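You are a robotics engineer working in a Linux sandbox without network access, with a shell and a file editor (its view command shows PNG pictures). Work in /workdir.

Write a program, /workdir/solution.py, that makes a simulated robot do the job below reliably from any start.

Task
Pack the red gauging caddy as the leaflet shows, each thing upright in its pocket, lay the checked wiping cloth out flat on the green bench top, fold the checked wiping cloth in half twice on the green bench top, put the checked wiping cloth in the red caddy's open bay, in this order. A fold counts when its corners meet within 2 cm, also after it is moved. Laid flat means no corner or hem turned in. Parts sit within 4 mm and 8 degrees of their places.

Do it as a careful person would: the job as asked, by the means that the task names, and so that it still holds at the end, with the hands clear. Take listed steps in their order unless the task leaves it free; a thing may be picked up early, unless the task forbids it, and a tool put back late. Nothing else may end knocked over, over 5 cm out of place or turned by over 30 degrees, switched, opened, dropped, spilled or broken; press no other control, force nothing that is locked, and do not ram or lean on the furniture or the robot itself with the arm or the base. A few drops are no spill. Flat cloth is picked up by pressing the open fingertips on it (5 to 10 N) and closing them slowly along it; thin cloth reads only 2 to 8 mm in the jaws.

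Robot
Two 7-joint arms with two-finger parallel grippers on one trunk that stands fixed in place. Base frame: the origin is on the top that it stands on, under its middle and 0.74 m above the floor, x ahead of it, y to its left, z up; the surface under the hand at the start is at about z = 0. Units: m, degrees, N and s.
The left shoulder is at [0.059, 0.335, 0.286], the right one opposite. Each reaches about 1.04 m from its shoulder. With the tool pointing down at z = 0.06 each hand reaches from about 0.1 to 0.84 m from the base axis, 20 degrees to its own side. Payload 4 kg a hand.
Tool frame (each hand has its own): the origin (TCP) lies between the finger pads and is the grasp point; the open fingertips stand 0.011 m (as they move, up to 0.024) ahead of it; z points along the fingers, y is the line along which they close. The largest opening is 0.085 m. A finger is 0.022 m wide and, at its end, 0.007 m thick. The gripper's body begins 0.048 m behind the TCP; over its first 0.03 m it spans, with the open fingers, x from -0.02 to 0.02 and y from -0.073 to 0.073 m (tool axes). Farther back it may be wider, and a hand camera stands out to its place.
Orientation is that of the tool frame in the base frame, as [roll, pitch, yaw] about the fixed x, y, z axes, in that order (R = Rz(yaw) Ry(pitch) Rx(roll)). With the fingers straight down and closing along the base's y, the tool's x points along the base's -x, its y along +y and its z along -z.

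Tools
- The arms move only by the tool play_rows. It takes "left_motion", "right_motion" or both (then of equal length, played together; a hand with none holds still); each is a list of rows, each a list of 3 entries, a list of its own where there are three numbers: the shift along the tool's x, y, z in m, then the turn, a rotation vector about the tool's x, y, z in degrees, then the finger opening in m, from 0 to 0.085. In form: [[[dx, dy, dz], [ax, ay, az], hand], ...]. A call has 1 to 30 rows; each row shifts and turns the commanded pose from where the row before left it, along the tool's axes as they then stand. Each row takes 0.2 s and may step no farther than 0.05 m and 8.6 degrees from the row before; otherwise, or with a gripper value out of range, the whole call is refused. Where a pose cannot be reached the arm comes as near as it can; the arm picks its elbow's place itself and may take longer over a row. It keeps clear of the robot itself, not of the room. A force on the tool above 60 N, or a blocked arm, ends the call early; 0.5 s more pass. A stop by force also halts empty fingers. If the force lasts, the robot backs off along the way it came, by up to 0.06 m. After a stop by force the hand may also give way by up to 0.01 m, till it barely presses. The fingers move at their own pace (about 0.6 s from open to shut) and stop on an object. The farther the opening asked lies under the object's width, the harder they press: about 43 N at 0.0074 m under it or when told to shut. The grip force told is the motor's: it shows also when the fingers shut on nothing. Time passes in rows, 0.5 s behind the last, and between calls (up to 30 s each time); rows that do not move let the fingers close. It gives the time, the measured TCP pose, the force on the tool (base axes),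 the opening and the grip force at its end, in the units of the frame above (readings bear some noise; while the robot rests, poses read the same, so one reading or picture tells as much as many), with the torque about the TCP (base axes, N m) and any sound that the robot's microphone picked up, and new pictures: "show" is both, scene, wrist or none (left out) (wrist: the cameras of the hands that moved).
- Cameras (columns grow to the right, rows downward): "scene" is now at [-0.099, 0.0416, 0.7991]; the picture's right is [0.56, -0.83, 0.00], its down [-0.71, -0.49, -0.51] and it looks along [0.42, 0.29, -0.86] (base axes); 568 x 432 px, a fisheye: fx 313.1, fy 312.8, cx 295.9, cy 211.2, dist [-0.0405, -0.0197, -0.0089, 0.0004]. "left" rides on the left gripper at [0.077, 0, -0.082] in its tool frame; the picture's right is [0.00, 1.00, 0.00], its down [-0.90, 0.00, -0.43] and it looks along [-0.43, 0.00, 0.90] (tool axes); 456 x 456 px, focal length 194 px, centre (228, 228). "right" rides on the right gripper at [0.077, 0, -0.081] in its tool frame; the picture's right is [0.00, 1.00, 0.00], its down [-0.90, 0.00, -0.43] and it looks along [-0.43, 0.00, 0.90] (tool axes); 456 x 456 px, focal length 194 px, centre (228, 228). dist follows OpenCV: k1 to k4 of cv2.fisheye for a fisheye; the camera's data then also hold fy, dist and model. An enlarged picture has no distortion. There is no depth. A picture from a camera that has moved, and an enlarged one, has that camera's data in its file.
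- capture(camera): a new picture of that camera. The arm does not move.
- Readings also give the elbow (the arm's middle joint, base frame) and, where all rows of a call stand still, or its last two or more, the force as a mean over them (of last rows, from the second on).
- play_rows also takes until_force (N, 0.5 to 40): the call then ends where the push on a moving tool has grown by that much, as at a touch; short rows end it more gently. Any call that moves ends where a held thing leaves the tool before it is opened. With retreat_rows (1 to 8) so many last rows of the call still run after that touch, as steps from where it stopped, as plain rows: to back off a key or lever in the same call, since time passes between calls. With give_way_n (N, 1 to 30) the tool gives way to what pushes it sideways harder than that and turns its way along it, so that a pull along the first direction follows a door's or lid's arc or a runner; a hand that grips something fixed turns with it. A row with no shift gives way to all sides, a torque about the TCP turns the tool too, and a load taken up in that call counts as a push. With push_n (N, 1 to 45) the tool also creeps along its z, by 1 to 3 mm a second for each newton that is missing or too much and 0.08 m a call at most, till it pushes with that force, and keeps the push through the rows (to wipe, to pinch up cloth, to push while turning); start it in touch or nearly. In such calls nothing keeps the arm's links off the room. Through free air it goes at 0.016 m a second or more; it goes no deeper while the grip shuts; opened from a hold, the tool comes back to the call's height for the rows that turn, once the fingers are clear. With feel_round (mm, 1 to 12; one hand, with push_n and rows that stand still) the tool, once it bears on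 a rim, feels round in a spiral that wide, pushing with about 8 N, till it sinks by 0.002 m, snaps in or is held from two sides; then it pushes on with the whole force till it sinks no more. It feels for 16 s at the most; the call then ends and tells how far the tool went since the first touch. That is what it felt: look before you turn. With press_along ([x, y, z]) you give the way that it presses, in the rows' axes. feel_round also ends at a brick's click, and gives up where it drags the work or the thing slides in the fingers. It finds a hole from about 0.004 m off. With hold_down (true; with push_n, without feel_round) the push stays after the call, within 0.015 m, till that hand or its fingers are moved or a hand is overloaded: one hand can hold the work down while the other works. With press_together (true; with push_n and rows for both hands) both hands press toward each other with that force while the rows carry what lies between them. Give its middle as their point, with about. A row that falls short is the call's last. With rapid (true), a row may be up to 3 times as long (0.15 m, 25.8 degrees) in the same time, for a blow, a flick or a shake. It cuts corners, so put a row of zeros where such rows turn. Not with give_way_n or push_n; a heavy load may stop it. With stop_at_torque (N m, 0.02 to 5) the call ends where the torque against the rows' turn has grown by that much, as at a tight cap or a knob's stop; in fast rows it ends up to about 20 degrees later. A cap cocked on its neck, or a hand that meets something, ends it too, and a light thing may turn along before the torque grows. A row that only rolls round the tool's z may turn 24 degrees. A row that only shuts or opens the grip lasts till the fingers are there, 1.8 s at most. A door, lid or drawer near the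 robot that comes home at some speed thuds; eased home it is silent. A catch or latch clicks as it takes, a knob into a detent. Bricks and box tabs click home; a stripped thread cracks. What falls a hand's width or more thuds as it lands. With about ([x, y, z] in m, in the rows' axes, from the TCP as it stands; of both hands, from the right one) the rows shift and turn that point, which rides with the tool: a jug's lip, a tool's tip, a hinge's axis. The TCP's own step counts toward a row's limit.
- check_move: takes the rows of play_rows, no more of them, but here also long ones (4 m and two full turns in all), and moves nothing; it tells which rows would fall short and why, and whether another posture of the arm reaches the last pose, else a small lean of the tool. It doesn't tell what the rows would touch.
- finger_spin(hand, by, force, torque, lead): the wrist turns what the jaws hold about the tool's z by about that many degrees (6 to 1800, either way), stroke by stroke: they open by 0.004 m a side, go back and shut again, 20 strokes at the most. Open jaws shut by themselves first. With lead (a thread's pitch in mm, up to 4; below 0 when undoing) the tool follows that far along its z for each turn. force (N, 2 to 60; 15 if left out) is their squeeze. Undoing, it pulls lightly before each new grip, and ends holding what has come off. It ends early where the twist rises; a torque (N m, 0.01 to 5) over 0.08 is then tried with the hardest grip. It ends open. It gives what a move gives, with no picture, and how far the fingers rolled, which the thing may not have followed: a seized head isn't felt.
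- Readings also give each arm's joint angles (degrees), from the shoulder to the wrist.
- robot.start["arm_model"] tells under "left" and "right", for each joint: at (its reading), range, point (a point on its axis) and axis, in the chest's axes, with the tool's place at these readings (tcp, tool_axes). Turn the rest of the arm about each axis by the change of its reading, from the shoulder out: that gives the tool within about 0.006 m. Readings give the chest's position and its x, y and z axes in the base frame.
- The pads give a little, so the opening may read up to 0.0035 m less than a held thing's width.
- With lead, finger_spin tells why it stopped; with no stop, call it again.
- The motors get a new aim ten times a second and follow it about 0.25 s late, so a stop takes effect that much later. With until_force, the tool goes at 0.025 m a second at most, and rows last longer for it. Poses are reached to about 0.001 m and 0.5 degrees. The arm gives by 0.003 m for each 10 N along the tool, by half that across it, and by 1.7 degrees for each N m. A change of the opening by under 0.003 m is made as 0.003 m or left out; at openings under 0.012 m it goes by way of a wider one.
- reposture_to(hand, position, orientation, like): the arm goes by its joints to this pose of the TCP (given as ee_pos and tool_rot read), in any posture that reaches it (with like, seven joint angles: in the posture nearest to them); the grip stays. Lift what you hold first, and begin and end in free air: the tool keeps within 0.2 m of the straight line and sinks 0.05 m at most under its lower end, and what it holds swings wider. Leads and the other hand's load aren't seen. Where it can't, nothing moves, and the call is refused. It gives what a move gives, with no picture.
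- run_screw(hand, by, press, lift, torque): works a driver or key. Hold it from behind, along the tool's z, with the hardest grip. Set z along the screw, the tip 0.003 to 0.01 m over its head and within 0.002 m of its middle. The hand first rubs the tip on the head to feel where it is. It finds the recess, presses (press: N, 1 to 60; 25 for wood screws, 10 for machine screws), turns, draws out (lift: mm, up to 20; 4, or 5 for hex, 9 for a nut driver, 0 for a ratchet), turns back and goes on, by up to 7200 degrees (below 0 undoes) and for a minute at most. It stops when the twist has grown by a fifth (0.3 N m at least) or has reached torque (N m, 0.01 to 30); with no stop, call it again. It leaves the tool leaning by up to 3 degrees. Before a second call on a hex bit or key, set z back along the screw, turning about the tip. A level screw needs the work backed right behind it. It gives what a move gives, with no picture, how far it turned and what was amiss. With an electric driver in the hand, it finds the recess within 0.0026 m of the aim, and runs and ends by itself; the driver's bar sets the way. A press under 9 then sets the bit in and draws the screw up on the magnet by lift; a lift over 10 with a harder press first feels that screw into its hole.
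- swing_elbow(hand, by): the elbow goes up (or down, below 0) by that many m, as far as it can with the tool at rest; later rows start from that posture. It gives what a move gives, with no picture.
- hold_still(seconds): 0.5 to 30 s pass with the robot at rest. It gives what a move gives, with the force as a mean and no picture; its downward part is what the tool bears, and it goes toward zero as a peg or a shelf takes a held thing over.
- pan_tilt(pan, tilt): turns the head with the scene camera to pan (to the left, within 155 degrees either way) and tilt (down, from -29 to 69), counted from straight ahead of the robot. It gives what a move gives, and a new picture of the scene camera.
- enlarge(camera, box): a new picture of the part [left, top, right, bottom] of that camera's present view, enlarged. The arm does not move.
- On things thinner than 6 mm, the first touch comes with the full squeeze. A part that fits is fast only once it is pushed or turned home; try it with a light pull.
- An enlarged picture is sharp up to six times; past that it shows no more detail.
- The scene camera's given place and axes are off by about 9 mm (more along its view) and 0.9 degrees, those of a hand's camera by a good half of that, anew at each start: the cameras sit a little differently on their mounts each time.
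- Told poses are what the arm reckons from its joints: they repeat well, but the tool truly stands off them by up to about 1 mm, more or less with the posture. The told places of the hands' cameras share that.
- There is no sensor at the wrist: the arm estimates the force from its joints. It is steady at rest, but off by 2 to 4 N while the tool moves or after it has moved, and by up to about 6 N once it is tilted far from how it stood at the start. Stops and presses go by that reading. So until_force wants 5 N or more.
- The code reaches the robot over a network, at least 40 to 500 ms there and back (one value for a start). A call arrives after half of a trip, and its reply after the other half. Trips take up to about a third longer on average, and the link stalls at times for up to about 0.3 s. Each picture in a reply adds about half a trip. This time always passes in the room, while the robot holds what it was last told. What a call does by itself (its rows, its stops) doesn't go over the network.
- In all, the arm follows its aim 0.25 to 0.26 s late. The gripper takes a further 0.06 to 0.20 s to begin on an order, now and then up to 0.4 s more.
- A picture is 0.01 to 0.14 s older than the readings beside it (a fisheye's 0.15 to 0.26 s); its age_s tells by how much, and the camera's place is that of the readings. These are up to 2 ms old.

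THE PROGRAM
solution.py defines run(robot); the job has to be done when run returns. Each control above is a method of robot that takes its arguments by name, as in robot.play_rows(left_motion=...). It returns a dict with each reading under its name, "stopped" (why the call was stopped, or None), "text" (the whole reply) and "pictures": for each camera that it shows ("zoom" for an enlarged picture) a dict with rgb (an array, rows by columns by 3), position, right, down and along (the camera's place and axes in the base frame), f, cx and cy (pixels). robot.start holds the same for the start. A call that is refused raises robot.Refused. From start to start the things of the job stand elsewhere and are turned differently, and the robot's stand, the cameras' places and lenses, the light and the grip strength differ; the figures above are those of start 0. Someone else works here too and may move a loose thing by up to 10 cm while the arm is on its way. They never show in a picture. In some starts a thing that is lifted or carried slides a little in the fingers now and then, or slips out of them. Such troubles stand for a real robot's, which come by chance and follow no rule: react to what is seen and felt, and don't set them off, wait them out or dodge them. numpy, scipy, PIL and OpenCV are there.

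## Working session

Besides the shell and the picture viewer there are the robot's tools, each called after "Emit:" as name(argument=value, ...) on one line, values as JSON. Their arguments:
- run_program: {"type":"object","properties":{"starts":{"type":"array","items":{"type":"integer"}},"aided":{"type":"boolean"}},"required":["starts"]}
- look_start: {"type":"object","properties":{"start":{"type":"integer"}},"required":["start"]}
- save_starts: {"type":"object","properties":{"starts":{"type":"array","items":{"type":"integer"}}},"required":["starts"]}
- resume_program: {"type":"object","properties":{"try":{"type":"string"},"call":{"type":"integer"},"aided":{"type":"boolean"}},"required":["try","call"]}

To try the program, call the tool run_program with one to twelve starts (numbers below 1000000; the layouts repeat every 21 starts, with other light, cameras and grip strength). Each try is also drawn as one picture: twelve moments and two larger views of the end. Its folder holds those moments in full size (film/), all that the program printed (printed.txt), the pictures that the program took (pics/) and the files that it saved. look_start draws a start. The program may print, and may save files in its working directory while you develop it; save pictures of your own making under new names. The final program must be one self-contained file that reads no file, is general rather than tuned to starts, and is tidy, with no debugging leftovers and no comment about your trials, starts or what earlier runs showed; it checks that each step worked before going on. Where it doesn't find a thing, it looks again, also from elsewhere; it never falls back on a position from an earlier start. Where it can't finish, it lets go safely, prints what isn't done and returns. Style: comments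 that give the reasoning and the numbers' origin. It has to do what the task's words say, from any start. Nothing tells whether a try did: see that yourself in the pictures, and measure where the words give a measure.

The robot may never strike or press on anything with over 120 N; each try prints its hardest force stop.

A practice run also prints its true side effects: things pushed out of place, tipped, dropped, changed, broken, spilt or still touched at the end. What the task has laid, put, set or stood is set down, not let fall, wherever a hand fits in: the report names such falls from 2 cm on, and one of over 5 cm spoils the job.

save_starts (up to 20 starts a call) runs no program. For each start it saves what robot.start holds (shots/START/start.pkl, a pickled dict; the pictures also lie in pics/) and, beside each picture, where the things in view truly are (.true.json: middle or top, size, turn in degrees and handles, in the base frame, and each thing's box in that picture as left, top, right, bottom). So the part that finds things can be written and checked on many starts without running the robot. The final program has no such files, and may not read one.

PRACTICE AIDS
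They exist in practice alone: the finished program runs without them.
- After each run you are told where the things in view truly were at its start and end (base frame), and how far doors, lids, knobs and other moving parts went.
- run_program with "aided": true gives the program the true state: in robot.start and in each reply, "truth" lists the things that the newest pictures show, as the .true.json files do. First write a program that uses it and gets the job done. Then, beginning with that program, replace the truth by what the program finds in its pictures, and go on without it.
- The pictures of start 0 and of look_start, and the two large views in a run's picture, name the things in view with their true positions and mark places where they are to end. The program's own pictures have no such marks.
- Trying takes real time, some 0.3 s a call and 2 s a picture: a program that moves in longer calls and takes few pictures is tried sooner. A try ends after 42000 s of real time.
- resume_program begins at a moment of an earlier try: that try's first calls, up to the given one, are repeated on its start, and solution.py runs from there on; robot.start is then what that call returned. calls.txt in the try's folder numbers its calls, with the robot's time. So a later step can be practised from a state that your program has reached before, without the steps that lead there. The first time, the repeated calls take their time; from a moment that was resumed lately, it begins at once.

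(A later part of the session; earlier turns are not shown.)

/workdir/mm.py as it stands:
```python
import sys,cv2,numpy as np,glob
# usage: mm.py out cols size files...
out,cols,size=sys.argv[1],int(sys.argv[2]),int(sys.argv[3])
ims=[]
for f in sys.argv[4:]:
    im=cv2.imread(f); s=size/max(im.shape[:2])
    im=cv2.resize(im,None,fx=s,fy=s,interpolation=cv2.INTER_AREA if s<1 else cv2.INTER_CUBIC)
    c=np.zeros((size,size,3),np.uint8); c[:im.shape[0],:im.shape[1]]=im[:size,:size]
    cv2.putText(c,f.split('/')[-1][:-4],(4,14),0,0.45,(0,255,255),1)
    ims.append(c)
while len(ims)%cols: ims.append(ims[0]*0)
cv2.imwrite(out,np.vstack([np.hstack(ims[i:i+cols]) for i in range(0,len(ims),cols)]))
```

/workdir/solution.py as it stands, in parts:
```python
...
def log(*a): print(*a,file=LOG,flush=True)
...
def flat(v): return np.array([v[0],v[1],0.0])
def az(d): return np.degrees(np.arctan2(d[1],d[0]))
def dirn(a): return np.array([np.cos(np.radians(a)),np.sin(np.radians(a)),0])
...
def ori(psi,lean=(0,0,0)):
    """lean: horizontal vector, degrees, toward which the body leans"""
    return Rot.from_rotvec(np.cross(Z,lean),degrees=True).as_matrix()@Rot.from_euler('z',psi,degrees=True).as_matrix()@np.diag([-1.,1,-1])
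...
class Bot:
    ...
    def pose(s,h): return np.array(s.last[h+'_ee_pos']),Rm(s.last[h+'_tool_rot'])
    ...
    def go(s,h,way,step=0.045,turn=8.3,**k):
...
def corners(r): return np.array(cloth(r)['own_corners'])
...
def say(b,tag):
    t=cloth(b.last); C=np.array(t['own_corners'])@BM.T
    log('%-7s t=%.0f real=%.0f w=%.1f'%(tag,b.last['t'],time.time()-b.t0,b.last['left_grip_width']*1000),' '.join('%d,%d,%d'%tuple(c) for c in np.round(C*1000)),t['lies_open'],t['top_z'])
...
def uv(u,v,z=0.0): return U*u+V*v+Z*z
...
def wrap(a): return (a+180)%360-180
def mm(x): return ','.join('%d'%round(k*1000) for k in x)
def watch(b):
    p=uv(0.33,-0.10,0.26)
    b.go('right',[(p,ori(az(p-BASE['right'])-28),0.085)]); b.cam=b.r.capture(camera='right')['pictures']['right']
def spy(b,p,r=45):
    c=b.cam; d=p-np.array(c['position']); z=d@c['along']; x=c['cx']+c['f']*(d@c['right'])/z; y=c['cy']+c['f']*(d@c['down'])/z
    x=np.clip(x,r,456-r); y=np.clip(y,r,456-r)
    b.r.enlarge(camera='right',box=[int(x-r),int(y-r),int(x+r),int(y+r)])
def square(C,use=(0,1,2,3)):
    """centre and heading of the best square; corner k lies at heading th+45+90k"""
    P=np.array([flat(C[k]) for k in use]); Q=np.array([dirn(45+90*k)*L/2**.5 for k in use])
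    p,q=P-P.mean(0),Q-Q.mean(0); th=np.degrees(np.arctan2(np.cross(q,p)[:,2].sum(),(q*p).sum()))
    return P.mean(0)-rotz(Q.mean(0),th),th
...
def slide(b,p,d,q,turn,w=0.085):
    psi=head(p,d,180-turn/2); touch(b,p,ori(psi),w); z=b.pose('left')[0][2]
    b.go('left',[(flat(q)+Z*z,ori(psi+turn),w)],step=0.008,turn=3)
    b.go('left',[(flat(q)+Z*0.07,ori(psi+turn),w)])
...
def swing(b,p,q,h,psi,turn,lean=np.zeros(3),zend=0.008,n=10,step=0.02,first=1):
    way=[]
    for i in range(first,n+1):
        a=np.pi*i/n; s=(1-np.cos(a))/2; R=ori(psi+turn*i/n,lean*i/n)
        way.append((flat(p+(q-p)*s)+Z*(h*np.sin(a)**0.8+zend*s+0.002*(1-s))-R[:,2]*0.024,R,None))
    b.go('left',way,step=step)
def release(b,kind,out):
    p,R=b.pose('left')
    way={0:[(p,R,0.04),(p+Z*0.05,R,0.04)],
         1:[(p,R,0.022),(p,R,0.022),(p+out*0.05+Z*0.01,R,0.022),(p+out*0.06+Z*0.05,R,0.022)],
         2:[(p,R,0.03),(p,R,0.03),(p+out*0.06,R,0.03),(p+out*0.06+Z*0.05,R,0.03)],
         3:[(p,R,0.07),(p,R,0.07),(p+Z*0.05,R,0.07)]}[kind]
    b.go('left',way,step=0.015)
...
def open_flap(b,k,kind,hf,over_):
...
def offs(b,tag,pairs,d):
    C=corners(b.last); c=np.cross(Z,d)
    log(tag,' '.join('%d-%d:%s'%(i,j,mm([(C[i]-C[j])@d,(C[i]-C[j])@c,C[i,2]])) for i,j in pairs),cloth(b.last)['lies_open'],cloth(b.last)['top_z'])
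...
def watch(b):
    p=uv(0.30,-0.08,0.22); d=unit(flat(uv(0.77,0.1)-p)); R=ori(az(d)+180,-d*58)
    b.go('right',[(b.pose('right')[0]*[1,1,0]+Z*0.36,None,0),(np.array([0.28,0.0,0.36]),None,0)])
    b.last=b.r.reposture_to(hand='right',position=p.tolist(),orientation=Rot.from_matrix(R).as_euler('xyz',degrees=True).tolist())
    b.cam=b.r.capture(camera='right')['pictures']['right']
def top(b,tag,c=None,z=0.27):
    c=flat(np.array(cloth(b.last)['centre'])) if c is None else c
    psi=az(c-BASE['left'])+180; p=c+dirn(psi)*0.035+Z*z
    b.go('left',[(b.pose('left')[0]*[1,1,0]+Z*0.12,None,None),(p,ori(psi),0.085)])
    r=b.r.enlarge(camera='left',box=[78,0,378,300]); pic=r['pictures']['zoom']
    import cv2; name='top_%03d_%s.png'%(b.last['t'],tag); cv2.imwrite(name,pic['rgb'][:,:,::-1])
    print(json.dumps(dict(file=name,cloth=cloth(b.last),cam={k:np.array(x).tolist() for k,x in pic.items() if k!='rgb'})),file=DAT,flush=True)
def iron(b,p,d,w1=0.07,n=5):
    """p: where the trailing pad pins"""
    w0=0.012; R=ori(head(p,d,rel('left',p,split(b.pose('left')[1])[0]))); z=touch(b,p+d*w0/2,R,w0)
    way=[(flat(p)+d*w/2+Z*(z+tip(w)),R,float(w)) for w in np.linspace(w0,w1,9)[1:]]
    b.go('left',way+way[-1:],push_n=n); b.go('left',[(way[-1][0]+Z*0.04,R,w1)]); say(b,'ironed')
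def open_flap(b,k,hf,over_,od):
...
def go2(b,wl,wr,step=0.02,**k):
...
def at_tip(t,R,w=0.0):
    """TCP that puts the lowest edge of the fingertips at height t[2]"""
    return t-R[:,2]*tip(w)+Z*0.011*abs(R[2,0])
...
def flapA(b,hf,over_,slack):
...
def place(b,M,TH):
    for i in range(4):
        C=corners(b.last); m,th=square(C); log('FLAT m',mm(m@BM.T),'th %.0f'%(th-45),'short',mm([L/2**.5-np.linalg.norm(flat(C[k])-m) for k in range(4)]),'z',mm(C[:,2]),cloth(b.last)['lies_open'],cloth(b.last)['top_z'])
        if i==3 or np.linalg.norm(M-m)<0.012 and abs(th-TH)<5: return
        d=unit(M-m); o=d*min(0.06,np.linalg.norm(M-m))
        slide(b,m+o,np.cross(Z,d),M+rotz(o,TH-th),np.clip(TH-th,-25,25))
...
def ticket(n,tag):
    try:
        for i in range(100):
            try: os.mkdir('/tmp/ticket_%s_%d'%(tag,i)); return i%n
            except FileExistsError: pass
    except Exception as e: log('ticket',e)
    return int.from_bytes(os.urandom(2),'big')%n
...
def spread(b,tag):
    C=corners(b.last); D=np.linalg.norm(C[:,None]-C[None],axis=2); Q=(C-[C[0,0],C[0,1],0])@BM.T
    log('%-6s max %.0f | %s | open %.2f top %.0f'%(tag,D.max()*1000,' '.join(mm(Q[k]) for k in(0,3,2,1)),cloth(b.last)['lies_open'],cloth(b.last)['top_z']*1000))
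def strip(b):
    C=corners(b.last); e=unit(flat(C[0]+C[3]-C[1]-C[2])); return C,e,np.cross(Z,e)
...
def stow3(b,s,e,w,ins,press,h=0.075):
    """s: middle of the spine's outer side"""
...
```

```bash
cd /workdir && cat e5.py; for d in runs/011_*; do echo $d; grep -E "^F1[ijc]|^F2|^SP|^lift|^down|^BAY|spine grab" $d/log.txt | cut -c1-100;  grep -E "grab w" $d/log.txt | tail -1; done
```

```text
def run(robot):
    b=Bot(robot); v=variant(robot); say(b,'start'); watch(b); top(b,'start')
    C=corners(b.last); m,th=square(C,(1,3))
    slide(b,m,flat(C[3]-C[1]),uv(0.80,0.10),np.clip(1.3*(45-th),-35,35)); say(b,'slid'); top(b,'slid')
    open_flap(b,2,[1.0,1.4][v//4%2],0.05,[0.0,0.5][v%2]); open_flap(b,0,0.9,0.015,0.5)
    C=corners(b.last); m,th=square(C); log('FLAT m',mm(m@BM.T),'th %.0f'%(th-45),'short',mm([L/2**.5-np.linalg.norm(flat(C[k])-m) for k in range(4)]),'z',mm(C[:,2]))
    fold1(b,[0.045,0.038][v//2%2],0.006,[0.05,0.09][v//4%2],0.028,0.07,v%2)
    d,e=fold2(b,[0.02,0.045][v//2%2],0.018,0.045,0.08,0.04)
    stow(b,d,e,v%4,0.02,[0.05,0.065][v//4%2])
runs/011_start0
F1i 2-1:-26,-8,20 3-0:-25,5,19 0.52 0.02
F1j 2-1:-15,-6,13 3-0:-24,6,19 0.53 0.019
F2 3-0:-5,-14,8 2-0:-18,-12,18 1-0:-22,-5,19 0.25 0.035
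F2i 3-0:-5,-15,4 2-0:10,-23,13 1-0:-1,-9,17 0.25 0.034
  spine grab touch 3.3 -> 5.2
SP 3-0:-5,-14,5 2-0:8,-25,14 1-0:-6,-15,19 0.23 0.033
lift 3-0:-6,-16,8 2-0:-6,-27,17 1-0:-16,-14,19 0.19 0.088
down 3-0:-3,-17,14 2-0:-6,-25,21 1-0:-19,-12,22 0.24 0.039
BAY 3-0:-3,-17,13 2-0:-6,-25,20 1-0:-19,-12,22 0.26 0.031
  grab w 45 touch 2.0 -> 4.0 mm 
runs/011_start1
F1i 2-1:-304,22,18 3-0:-290,-38,1 0.85 0.018
F1j 2-1:-277,53,16 3-0:-292,-33,1 0.81 0.026
F1c 2-1:-277,53,16 3-0:-292,-33,1 0.81 0.026
F2 3-0:12,-294,1 2-0:-152,-185,14 1-0:-151,-104,30 0.43 0.039
F2i 3-0:1,-316,1 2-0:-147,-176,12 1-0:-137,-112,30 0.42 0.04
  spine grab touch -0.2 -> 0.0
SP 3-0:1,-316,1 2-0:-147,-176,12 1-0:-137,-112,30 0.42 0.04
lift 3-0:-26,-315,1 2-0:-161,-163,12 1-0:-146,-100,30 0.42 0.04
down 3-0:-26,-315,1 2-0:-161,-163,12 1-0:-146,-100,30 0.42 0.04
BAY 3-0:-26,-315,1 2-0:-161,-163,12 1-0:-146,-100,30 0.42 0.04
  grab w 45 touch 1.9 -> 8.4 mm 
runs/011_start10
F1i 2-1:-235,-112,15 3-0:-50,12,4 0.54 0.034
F1j 2-1:-231,-115,15 3-0:-50,13,4 0.54 0.034
F2 3-0:-42,-2,18 2-0:-155,-96,21 1-0:-163,69,5 0.27 0.06
F2i 3-0:-40,-8,18 2-0:-143,-116,28 1-0:-172,57,5 0.28 0.052
  spine grab touch 0.3 -> 0.0
SP 3-0:-40,-8,18 2-0:-143,-116,28 1-0:-172,57,5 0.28 0.052
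lift 3-0:-31,-28,18 2-0:-59,-175,25 1-0:-180,-38,5 0.28 0.057
down 3-0:-31,-28,18 2-0:-59,-175,25 1-0:-180,-38,5 0.28 0.057
BAY 3-0:-31,-28,18 2-0:-59,-175,25 1-0:-180,-38,5 0.28 0.057
  grab w 45 touch 3.2 -> 3.1 mm 
runs/011_start11
F1i 2-1:-216,-112,17 3-0:-42,7,14 0.51 0.032
F1j 2-1:-213,-113,18 3-0:-42,7,14 0.5 0.032
F1c 2-1:-209,-118,18 3-0:-42,8,14 0.51 0.028
F2 3-0:-39,-15,15 2-0:-126,-130,15 1-0:-201,54,3 0.27 0.053
F2i 3-0:-36,-19,15 2-0:-119,-142,10 1-0:-209,26,4 0.29 0.051
  spine grab touch 3.2 -> 4.4
SP 3-0:-46,39,16 2-0:-95,-110,39 1-0:-106,-73,2 0.26 0.048
lift 3-0:-85,-1,14 2-0:-15,-80,99 1-0:-53,-105,55 0.13 0.219
down 3-0:-82,41,5 2-0:-60,-18,8 1-0:-112,-89,41 0.16 0.064
BAY 3-0:-82,41,6 2-0:-62,-16,8 1-0:-115,-91,39 0.16 0.062
  grab w 45 touch 3.7 -> 3.2 mm 
runs/011_start2
F1i 2-1:-7,-1,13 3-0:-15,7,13 0.52 0.016
F2 3-0:-5,-14,3 2-0:12,-17,12 1-0:-8,-11,31 0.25 0.031
F2i 3-0:-6,-13,3 2-0:14,-18,10 1-0:3,-15,23 0.26 0.032
  spine grab touch 3.9 -> 6.7
SP 3-0:-7,-12,3 2-0:11,-20,10 1-0:-1,-17,22 0.22 0.035
lift 3-0:2,-19,65 2-0:18,-11,53 1-0:33,6,65 0.1 0.228
down 3-0:-5,-15,7 2-0:14,-8,5 1-0:6,8,14 0.23 0.045
BAY 3-0:-4,-14,7 2-0:18,-6,5 1-0:10,11,12 0.24 0.054
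  grab w 45 touch 2.0 -> 5.5 mm 
runs/011_start7
F1i 2-1:-78,-24,5 3-0:-50,-1,18 0.51 0.032
F1c 2-1:-78,-24,5 3-0:-50,-1,18 0.51 0.032
F2 3-0:-12,-47,17 2-0:22,-101,12 1-0:-214,36,1 0.34 0.042
F2i 3-0:-11,-50,17 2-0:37,-77,1 1-0:-204,37,1 0.36 0.039
  spine grab touch 2.1 -> 2.1
SP 3-0:-10,-54,17 2-0:31,-84,2 1-0:-212,23,1 0.33 0.031
lift 3-0:54,-103,4 2-0:30,3,1 1-0:-63,-33,109 0.18 0.22
down 3-0:89,-106,7 2-0:23,5,5 1-0:11,-1,20 0.24 0.05
BAY 3-0:90,-107,6 2-0:24,4,5 1-0:10,7,15 0.24 0.055
  grab w 45 touch 2.9 -> 8.7 mm 
runs/011_start8
F1i 2-1:-60,16,29 3-0:-39,-5,15 0.4 0.031
F1j 2-1:15,49,1 3-0:-45,-5,13 0.41 0.029
F2 3-0:-2,-47,9 2-0:-86,-5,4 1-0:-216,-24,5 0.33 0.039
F2i 3-0:-3,-50,8 2-0:-77,-8,22 1-0:-224,-22,2 0.32 0.037
  spine grab touch 2.4 -> 2.9
SP 3-0:-3,-49,8 2-0:-79,-4,11 1-0:-235,-26,1 0.31 0.036
lift 3-0:-9,-49,8 2-0:-84,8,11 1-0:-180,-67,36 0.27 0.097
down 3-0:-8,-49,55 2-0:-79,4,16 1-0:-199,-53,5 0.28 0.061
BAY 3-0:-8,-51,56 2-0:-78,4,14 1-0:-199,-54,5 0.28 0.061
  grab w 45 touch 4.1 -> 2.9 mm 
runs/011_start9
F1i 2-1:-15,95,12 3-0:-22,-3,14 0.46 0.022
F1c 2-1:-17,96,5 3-0:-21,-4,14 0.46 0.02
F2 3-0:-8,-12,5 2-0:-85,-2,13 1-0:-27,-19,6 0.21 0.043
F2i 3-0:-13,-7,5 2-0:-81,29,9 1-0:-33,-6,6 0.21 0.034
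  spine grab touch 6.8 -> 8.1
SP 3-0:-12,-9,5 2-0:-84,17,8 1-0:-33,-12,6 0.19 0.037
lift 3-0:-13,-6,2 2-0:-49,37,4 1-0:-32,-8,8 0.12 0.125
down 3-0:-23,-6,9 2-0:-31,31,6 1-0:-45,-11,10 0.19 0.049
BAY 3-0:-23,-6,8 2-0:-25,26,5 1-0:-45,-12,10 0.2 0.047
  grab w 45 touch 3.4 -> 10.9 mm 
```

```bash
cd /workdir && for s in 0 1 8 11 2; do echo $s; grep -E "^FLAT|nip right|^nipped|^hang|^M1|elbows|SHORT" runs/012_start$s/log.txt | cut -c1-130; done; python mm.py /tmp/a.png 4 380 runs/011_start0/top_*_f2.png runs/011_start2/top_*_f2.png runs/011_start0/top_*_bay.png runs/011_start2/top_*_bay.png runs/012_start{0,1,8,11}/top_*_m1.png
```

```text
0
FLAT m 808,82,0 th 4 short 0,3,-6,3 z 14,1,9,1 0.97 0.015
FLAT m 770,94,0 th 4 short 0,1,-6,1 z 14,1,9,1 0.98 0.015
  nip right w 38 touch 2.0 F -0.8 1.4 6.2 moved 1,1,1 -> 2.0 
nipped  t=90 real=700 w=2.3 922,245,13 611,228,1 617,-57,6 937,-32,1 0.9 0.021
elbows [0.339, 0.572, 0.4869] [0.1281, 0.0819, 0.337]
hang    t=93 real=750 w=2.3 936,-11,13 628,-31,6 624,-71,7 934,-33,13 0.13 0.167
M1 down 2-1:10,-8,10 3-0:3,-9,6 0.51 0.023
M1 2-1:10,-8,10 3-0:3,-9,6 0.53 0.018
1
FLAT m 793,65,0 th 12 short 0,0,-2,2 z 14,1,14,1 0.99 0.014
FLAT m 772,88,0 th 6 short -1,0,-1,2 z 14,1,14,1 0.98 0.014
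  nip right w 38 touch 0.5 F -0.3 1.8 5.9 moved 2,0,2 -> 2.9 
nipped  t=99 real=761 w=2.3 921,243,11 607,213,1 629,-69,10 944,-35,1 0.9 0.02
elbows [0.349, 0.56, 0.4881] [0.1341, 0.079, 0.352]
hang    t=103 real=807 w=2.3 943,-20,11 634,-45,7 638,-92,12 940,-39,14 0.13 0.168
M1 down 2-1:8,-7,10 3-0:4,-10,6 0.51 0.024
M1 2-1:9,-6,12 3-0:4,-10,6 0.53 0.017
8
FLAT m 821,90,0 th 3 short -3,1,-4,0 z 15,1,10,1 1.0 0.015
FLAT m 766,95,0 th 3 short -1,0,-5,0 z 15,1,10,1 0.99 0.015
  nip right w 38 touch 1.3 F 0.3 0.7 5.8 moved 1,0,1 -> 2.9 
nipped  t=105 real=873 w=2.9 923,245,13 609,230,1 616,-54,7 935,-33,1 0.91 0.018
elbows [0.319, 0.595, 0.485] [0.1189, 0.084, 0.3369]
right SHORT2 0,0,-7 [76.7, 63.5, 43.2, 43.0, -37.7, 48.7, -0.8]
hang    t=109 real=931 w=2.9 933,-13,12 625,-33,4 618,-58,4 932,-38,14 0.12 0.167
M1 down 2-1:9,-8,8 3-0:3,-9,5 0.51 0.023
M1 2-1:9,-8,10 3-0:3,-9,5 0.52 0.017
11
FLAT m 818,88,0 th -4 short -2,2,-4,-1 z 15,1,5,1 0.99 0.015
FLAT m 783,91,0 th -1 short -1,1,-5,-1 z 15,1,5,1 1.0 0.015
FLAT m 768,95,0 th 2 short -1,1,-4,-1 z 15,1,5,1 0.98 0.015
  nip right w 46 touch 1.1 F -0.9 -0.1 6.2 moved 3,-1,2 -> 2.8 
nipped  t=106 real=840 w=2.8 931,240,10 614,230,1 612,-51,3 933,-37,1 0.9 0.019
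elbows [0.3392, 0.5718, 0.488] [0.2229, 0.0571, 0.315]
right SHORT2 -1,1,-7 [50.0, 70.0, -60.9, 40.2, -101.5, -61.6, 136.4]
hang    t=110 real=894 w=2.8 937,-26,12 623,-25,10 614,-59,6 929,-45,14 0.13 0.168
left SHORT2 1,-8,8 [-43.1, 59.3, -7.9, 60.2, 7.8, 60.9, -11.3]
right SHORT2 0,-15,16 [75.8, 88.9, -59.3, 3.3, -100.1, -60.0, 142.1]
M1 down 2-1:19,-8,4 3-0:3,-10,5 0.51 0.04
left SHORT2 0,-4,-48 [-43.5, 59.5, -7.9, 60.5, 7.8, 60.3, -11.0]
right SHORT2 -1,-12,-40 [76.8, 89.6, -59.5, 1.4, -100.3, -60.0, 143.0]
M1 2-1:20,-9,3 3-0:3,-11,5 0.53 0.019
2
left SHORT at [0.435  0.6159 0.0567] err [-0.001  -0.0042 -0.0133] q [-37.6, 40.0, -0.2, 100.4, 0.3, 39.5, 8.1]
FLAT m 745,76,0 th 12 short -3,0,-4,1 z 11,1,13,1 0.99 0.014
FLAT m 753,81,0 th 11 short -4,-1,-4,-1 z 11,1,13,1 1.0 0.014
FLAT m 757,86,0 th 10 short -4,-1,-3,-1 z 11,1,13,1 1.0 0.015
FLAT m 757,85,0 th 10 short -5,-1,-4,-1 z 11,1,13,1 1.0 0.014
  nip right w 46 touch 1.0 F -0.5 0.3 5.2 moved 2,1,2 -> 3.2 
nipped  t=161 real=1319 w=2.9 896,251,8 583,180,1 617,-76,9 932,-27,1 0.86 0.021
elbows [0.3468, 0.548, 0.5019] [0.1361, 0.071, 0.387]
right SHORT2 -1,0,-6 [68.9, 60.5, 27.8, 44.2, -28.1, 45.0, 6.8]
hang    t=165 real=1360 w=2.9 927,-18,8 627,-62,27 623,-97,10 932,-37,12 0.13 0.166
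M1 down 2-1:51,-20,1 3-0:3,2,3 0.5 0.021
M1 2-1:53,-16,3 3-0:3,2,3 0.54 0.019
```

View /tmp/a.png

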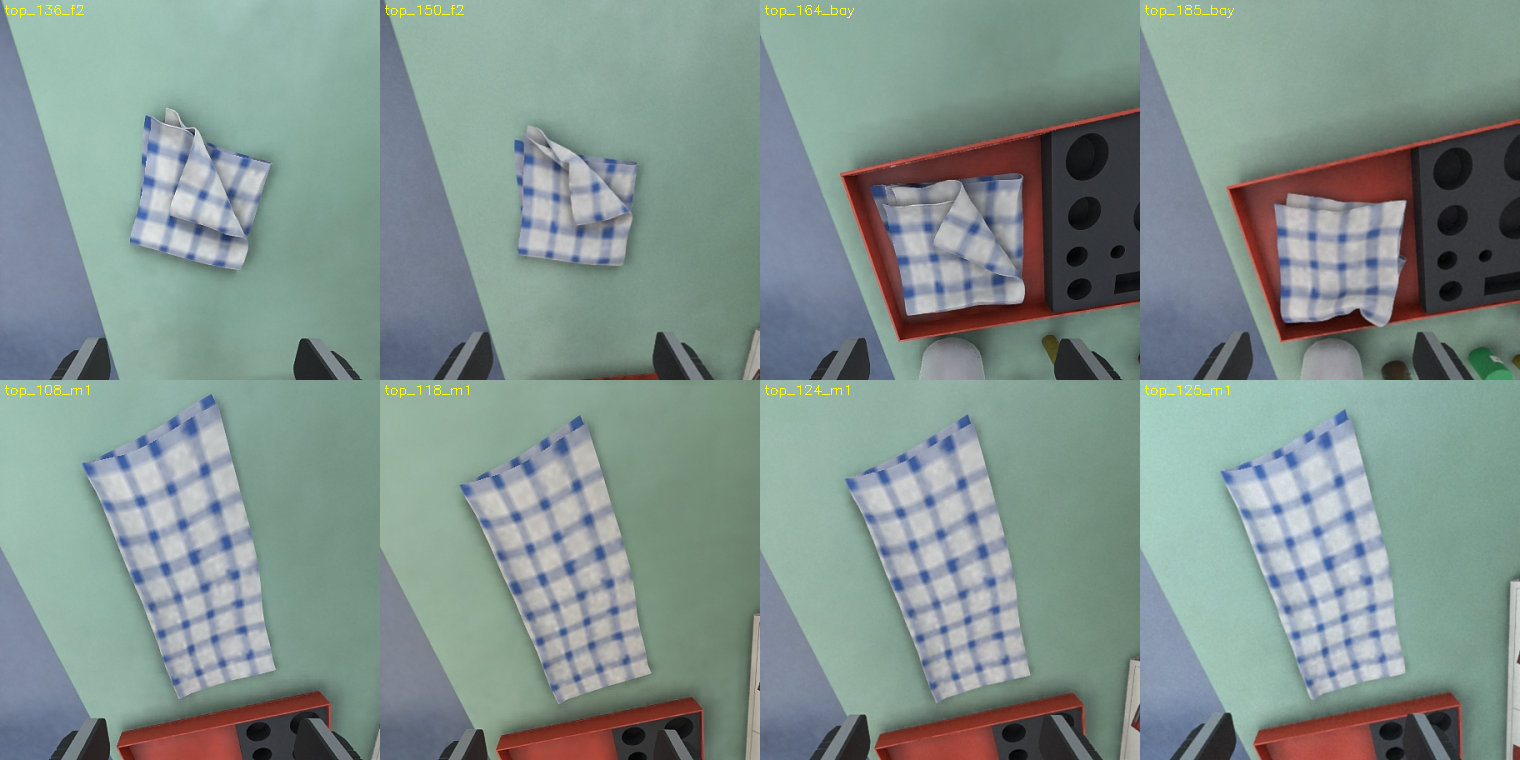

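```bash
cd /workdir
cat > lib5.py <<'E'
def absl(b,tag):
    C=corners(b.last)@BM.T; log('%-6s abs'%tag,' '.join(mm(C[k]) for k in(0,3,2,1)))
def nip(b,h,p,R,w,force=6,z0=0.04,end=0.0):
    p=flat(p); b.go(h,[(at_tip(p+Z*z0,R,w),R,w),(at_tip(p+Z*0.009,R,w),R,w)])
    b.go(h,[(at_tip(p-Z*0.006,R,w),R,w)],until_force=5.0); q=b.pose(h)[0]; z=q[2]-at_tip(p,R,w)[2]
    ws=list(np.arange(w-0.009,max(0.011,end+0.003),-0.009))+[end]
    r=b.last=b.r.play_rows(**{h+'_motion':[[[0,0,0],[0,0,0],w]]*2+[[[0,0,0],[0,0,0],float(x)] for x in ws]},push_n=force,press_along=(R.T@-Z).tolist()); b.g[h]=end
    log('  nip',h,'w %.0f touch %.1f -> %.1f'%(w*1000,z*1000,r[h+'_grip_width']*1000),r['stopped'] or '')
    return r[h+'_grip_width']
def mountain1(b,w,lean,drift):
    C=corners(b.last); m,th=square(C); e=dirn(th); d=np.cross(Z,e)
    pl,pr=m+e*(L/2-0.014),m-e*(L/2-0.016); RL,RR=ori(th+180),ori(th+180,-e*lean)
    nip(b,'left',pl,RL,w)
    b.go('right',[(at_tip(pr-d*0.05-e*0.02+Z*0.17,RR),RR,w),(at_tip(pr+Z*0.09,RR),RR,w)]); nip(b,'right',pr,RR,w)
    def both(path,g=0.0,**k): go2(b,[(at_tip(pl-e*0.001+d*s+Z*z+e*t,RL),RL,g) for s,z,t in path],[(at_tip(pr+e*0.001+d*s+Z*z+e*t,RR),RR,g) for s,z,t in path],**k)
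    t0=-max(drift,0)
    both([(-0.01,0.04,0),(-0.06,0.11,t0/2),(-0.11,0.155,t0),(-0.135,0.155,t0)]); absl(b,'hang')
    both([(s,z,t0+drift*min(1,(s+0.135)/0.11)) for s,z in[(-0.13,0.14),(-0.09,0.12),(-0.04,0.08),(0.01,0.035),(0.03,0.008)]],step=0.012)
    t=t0+drift; both([(0.03,0.008,t),(0.03,0.008,t),(0.03,0.06,t)],0.03); offs(b,'M1 drift %.0f'%(drift*1000),[(2,1),(3,0)],-d)
    b.go('right',[(at_tip(pr-d*0.02-e*0.03+Z*0.17,RR),RR,0)]); b.go('right',[(uv(0.30,-0.08,0.22),b.Rspy,0)]); b.cam=b.r.capture(camera='right')['pictures']['right']
    top(b,'m1')
def valley2(b,a,ins,w,F,h):
    C,e,d=strip(b); absl(b,'strip'); p=flat(C[1]+C[2])/2+d*a+e*ins; psi=az(e)-90; nip(b,'left',p,ori(psi),w,F); absl(b,'nipped'); spy(b,p,30)
    C=corners(b.last); q=flat(C[0]+C[3])/2+d*a-e*(ins+w/2+0.008); log('  q',mm(q@BM.T))
    swing(b,p,q,h,psi,0,zend=0.012); absl(b,'end'); spy(b,q,40)
    release(b,0,e); spread(b,'let go'); spy(b,q,40); iron(b,q-e*0.02,e,0.08); spread(b,'F2'); absl(b,'F2'); spy(b,q-e*0.03,40); top(b,'f2')
    C=corners(b.last); m=flat(C[0]+C[3])/2+d*0.08-e*0.08; M=uv(0.70,0.146)
    slide(b,m,d,M,wrap(45-az(e))*1.3); spread(b,'slid'); absl(b,'slid')
    return M-U*0.082,U
def mount2(b,a,w,F,end=0.0,v=0.146):
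    C,e,d=strip(b); R=ori(az(e)-90); m=flat(C.mean(0))
    p=m+d*a; nip(b,'left',p,R,w,F,end=end); spy(b,p,45); R1=ori(-45); v+=a-0.08
    b.go('left',[(p+Z*0.10,R,end),(p+Z*0.19,R,end),(uv(0.86,v,0.19),R1,end)],step=0.015); spread(b,'hang'); spy(b,uv(0.86,v,0.1),50)
    path=[(0.845,0.14),(0.80,0.125),(0.745,0.095),(0.69,0.05),(0.64,0.01)]
    b.go('left',[(uv(u,v,z+0.024),R1,end) for u,z in path],step=0.02)
    release(b,0,U); spread(b,'F2'); absl(b,'F2'); spy(b,uv(0.72,0.146),45); top(b,'f2')
    return uv(0.64-0.017,0.146),U
E
cat > e8.py <<'E'
def run(robot):
    b=Bot(robot); v=ticket(12,'e8'); log('VARIANT',v); say(b,'start'); watch(b); b.Rspy=b.pose('right')[1]
    C=corners(b.last); m,th=square(C,(1,3))
    slide(b,m,flat(C[3]-C[1]),uv(0.80,0.09),np.clip(1.3*(45+10-th),-35,15))
    flapA(b,0.65,0.035,0.006); open_flap(b,0,0.8,0.01,0.5)
    place(b,uv(0.76,0.085),55); top(b,'flat')
    mountain1(b,0.038,40,[0,0.02,-0.02][v%3])
    if v<7:
        s,e=valley2(b,*[(.075,.026,.045,8,.11),(.075,.018,.045,8,.125),(.075,.030,.040,10,.09),(.09,.026,.045,8,.11),(.06,.026,.045,8,.13),(.075,.022,.05,6,.08),(.075,.036,.038,8,.10)][v])
    else:
        s,e=mount2(b,*[(.02,.038,8),(.045,.04,8),(.08,.045,6,0.012),(.14,.04,8),(.045,.032,8)][v-7])
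    if v%2: stow3(b,s,e,0.04,0.012,True)
    else: stow3(b,s,e,0.05,0.017,False)
E
cat > mk.py <<'E'
# mk.py exp.py -> solution.py = lib0..5 + exp
import sys
open('solution.py','w').write(''.join(open(f'lib{i}.py').read() for i in range(6))+open(sys.argv[1]).read())
E
python mk.py e8.py && python -c "import ast;ast.parse(open('solution.py').read())"
```

```text
(no output)
```

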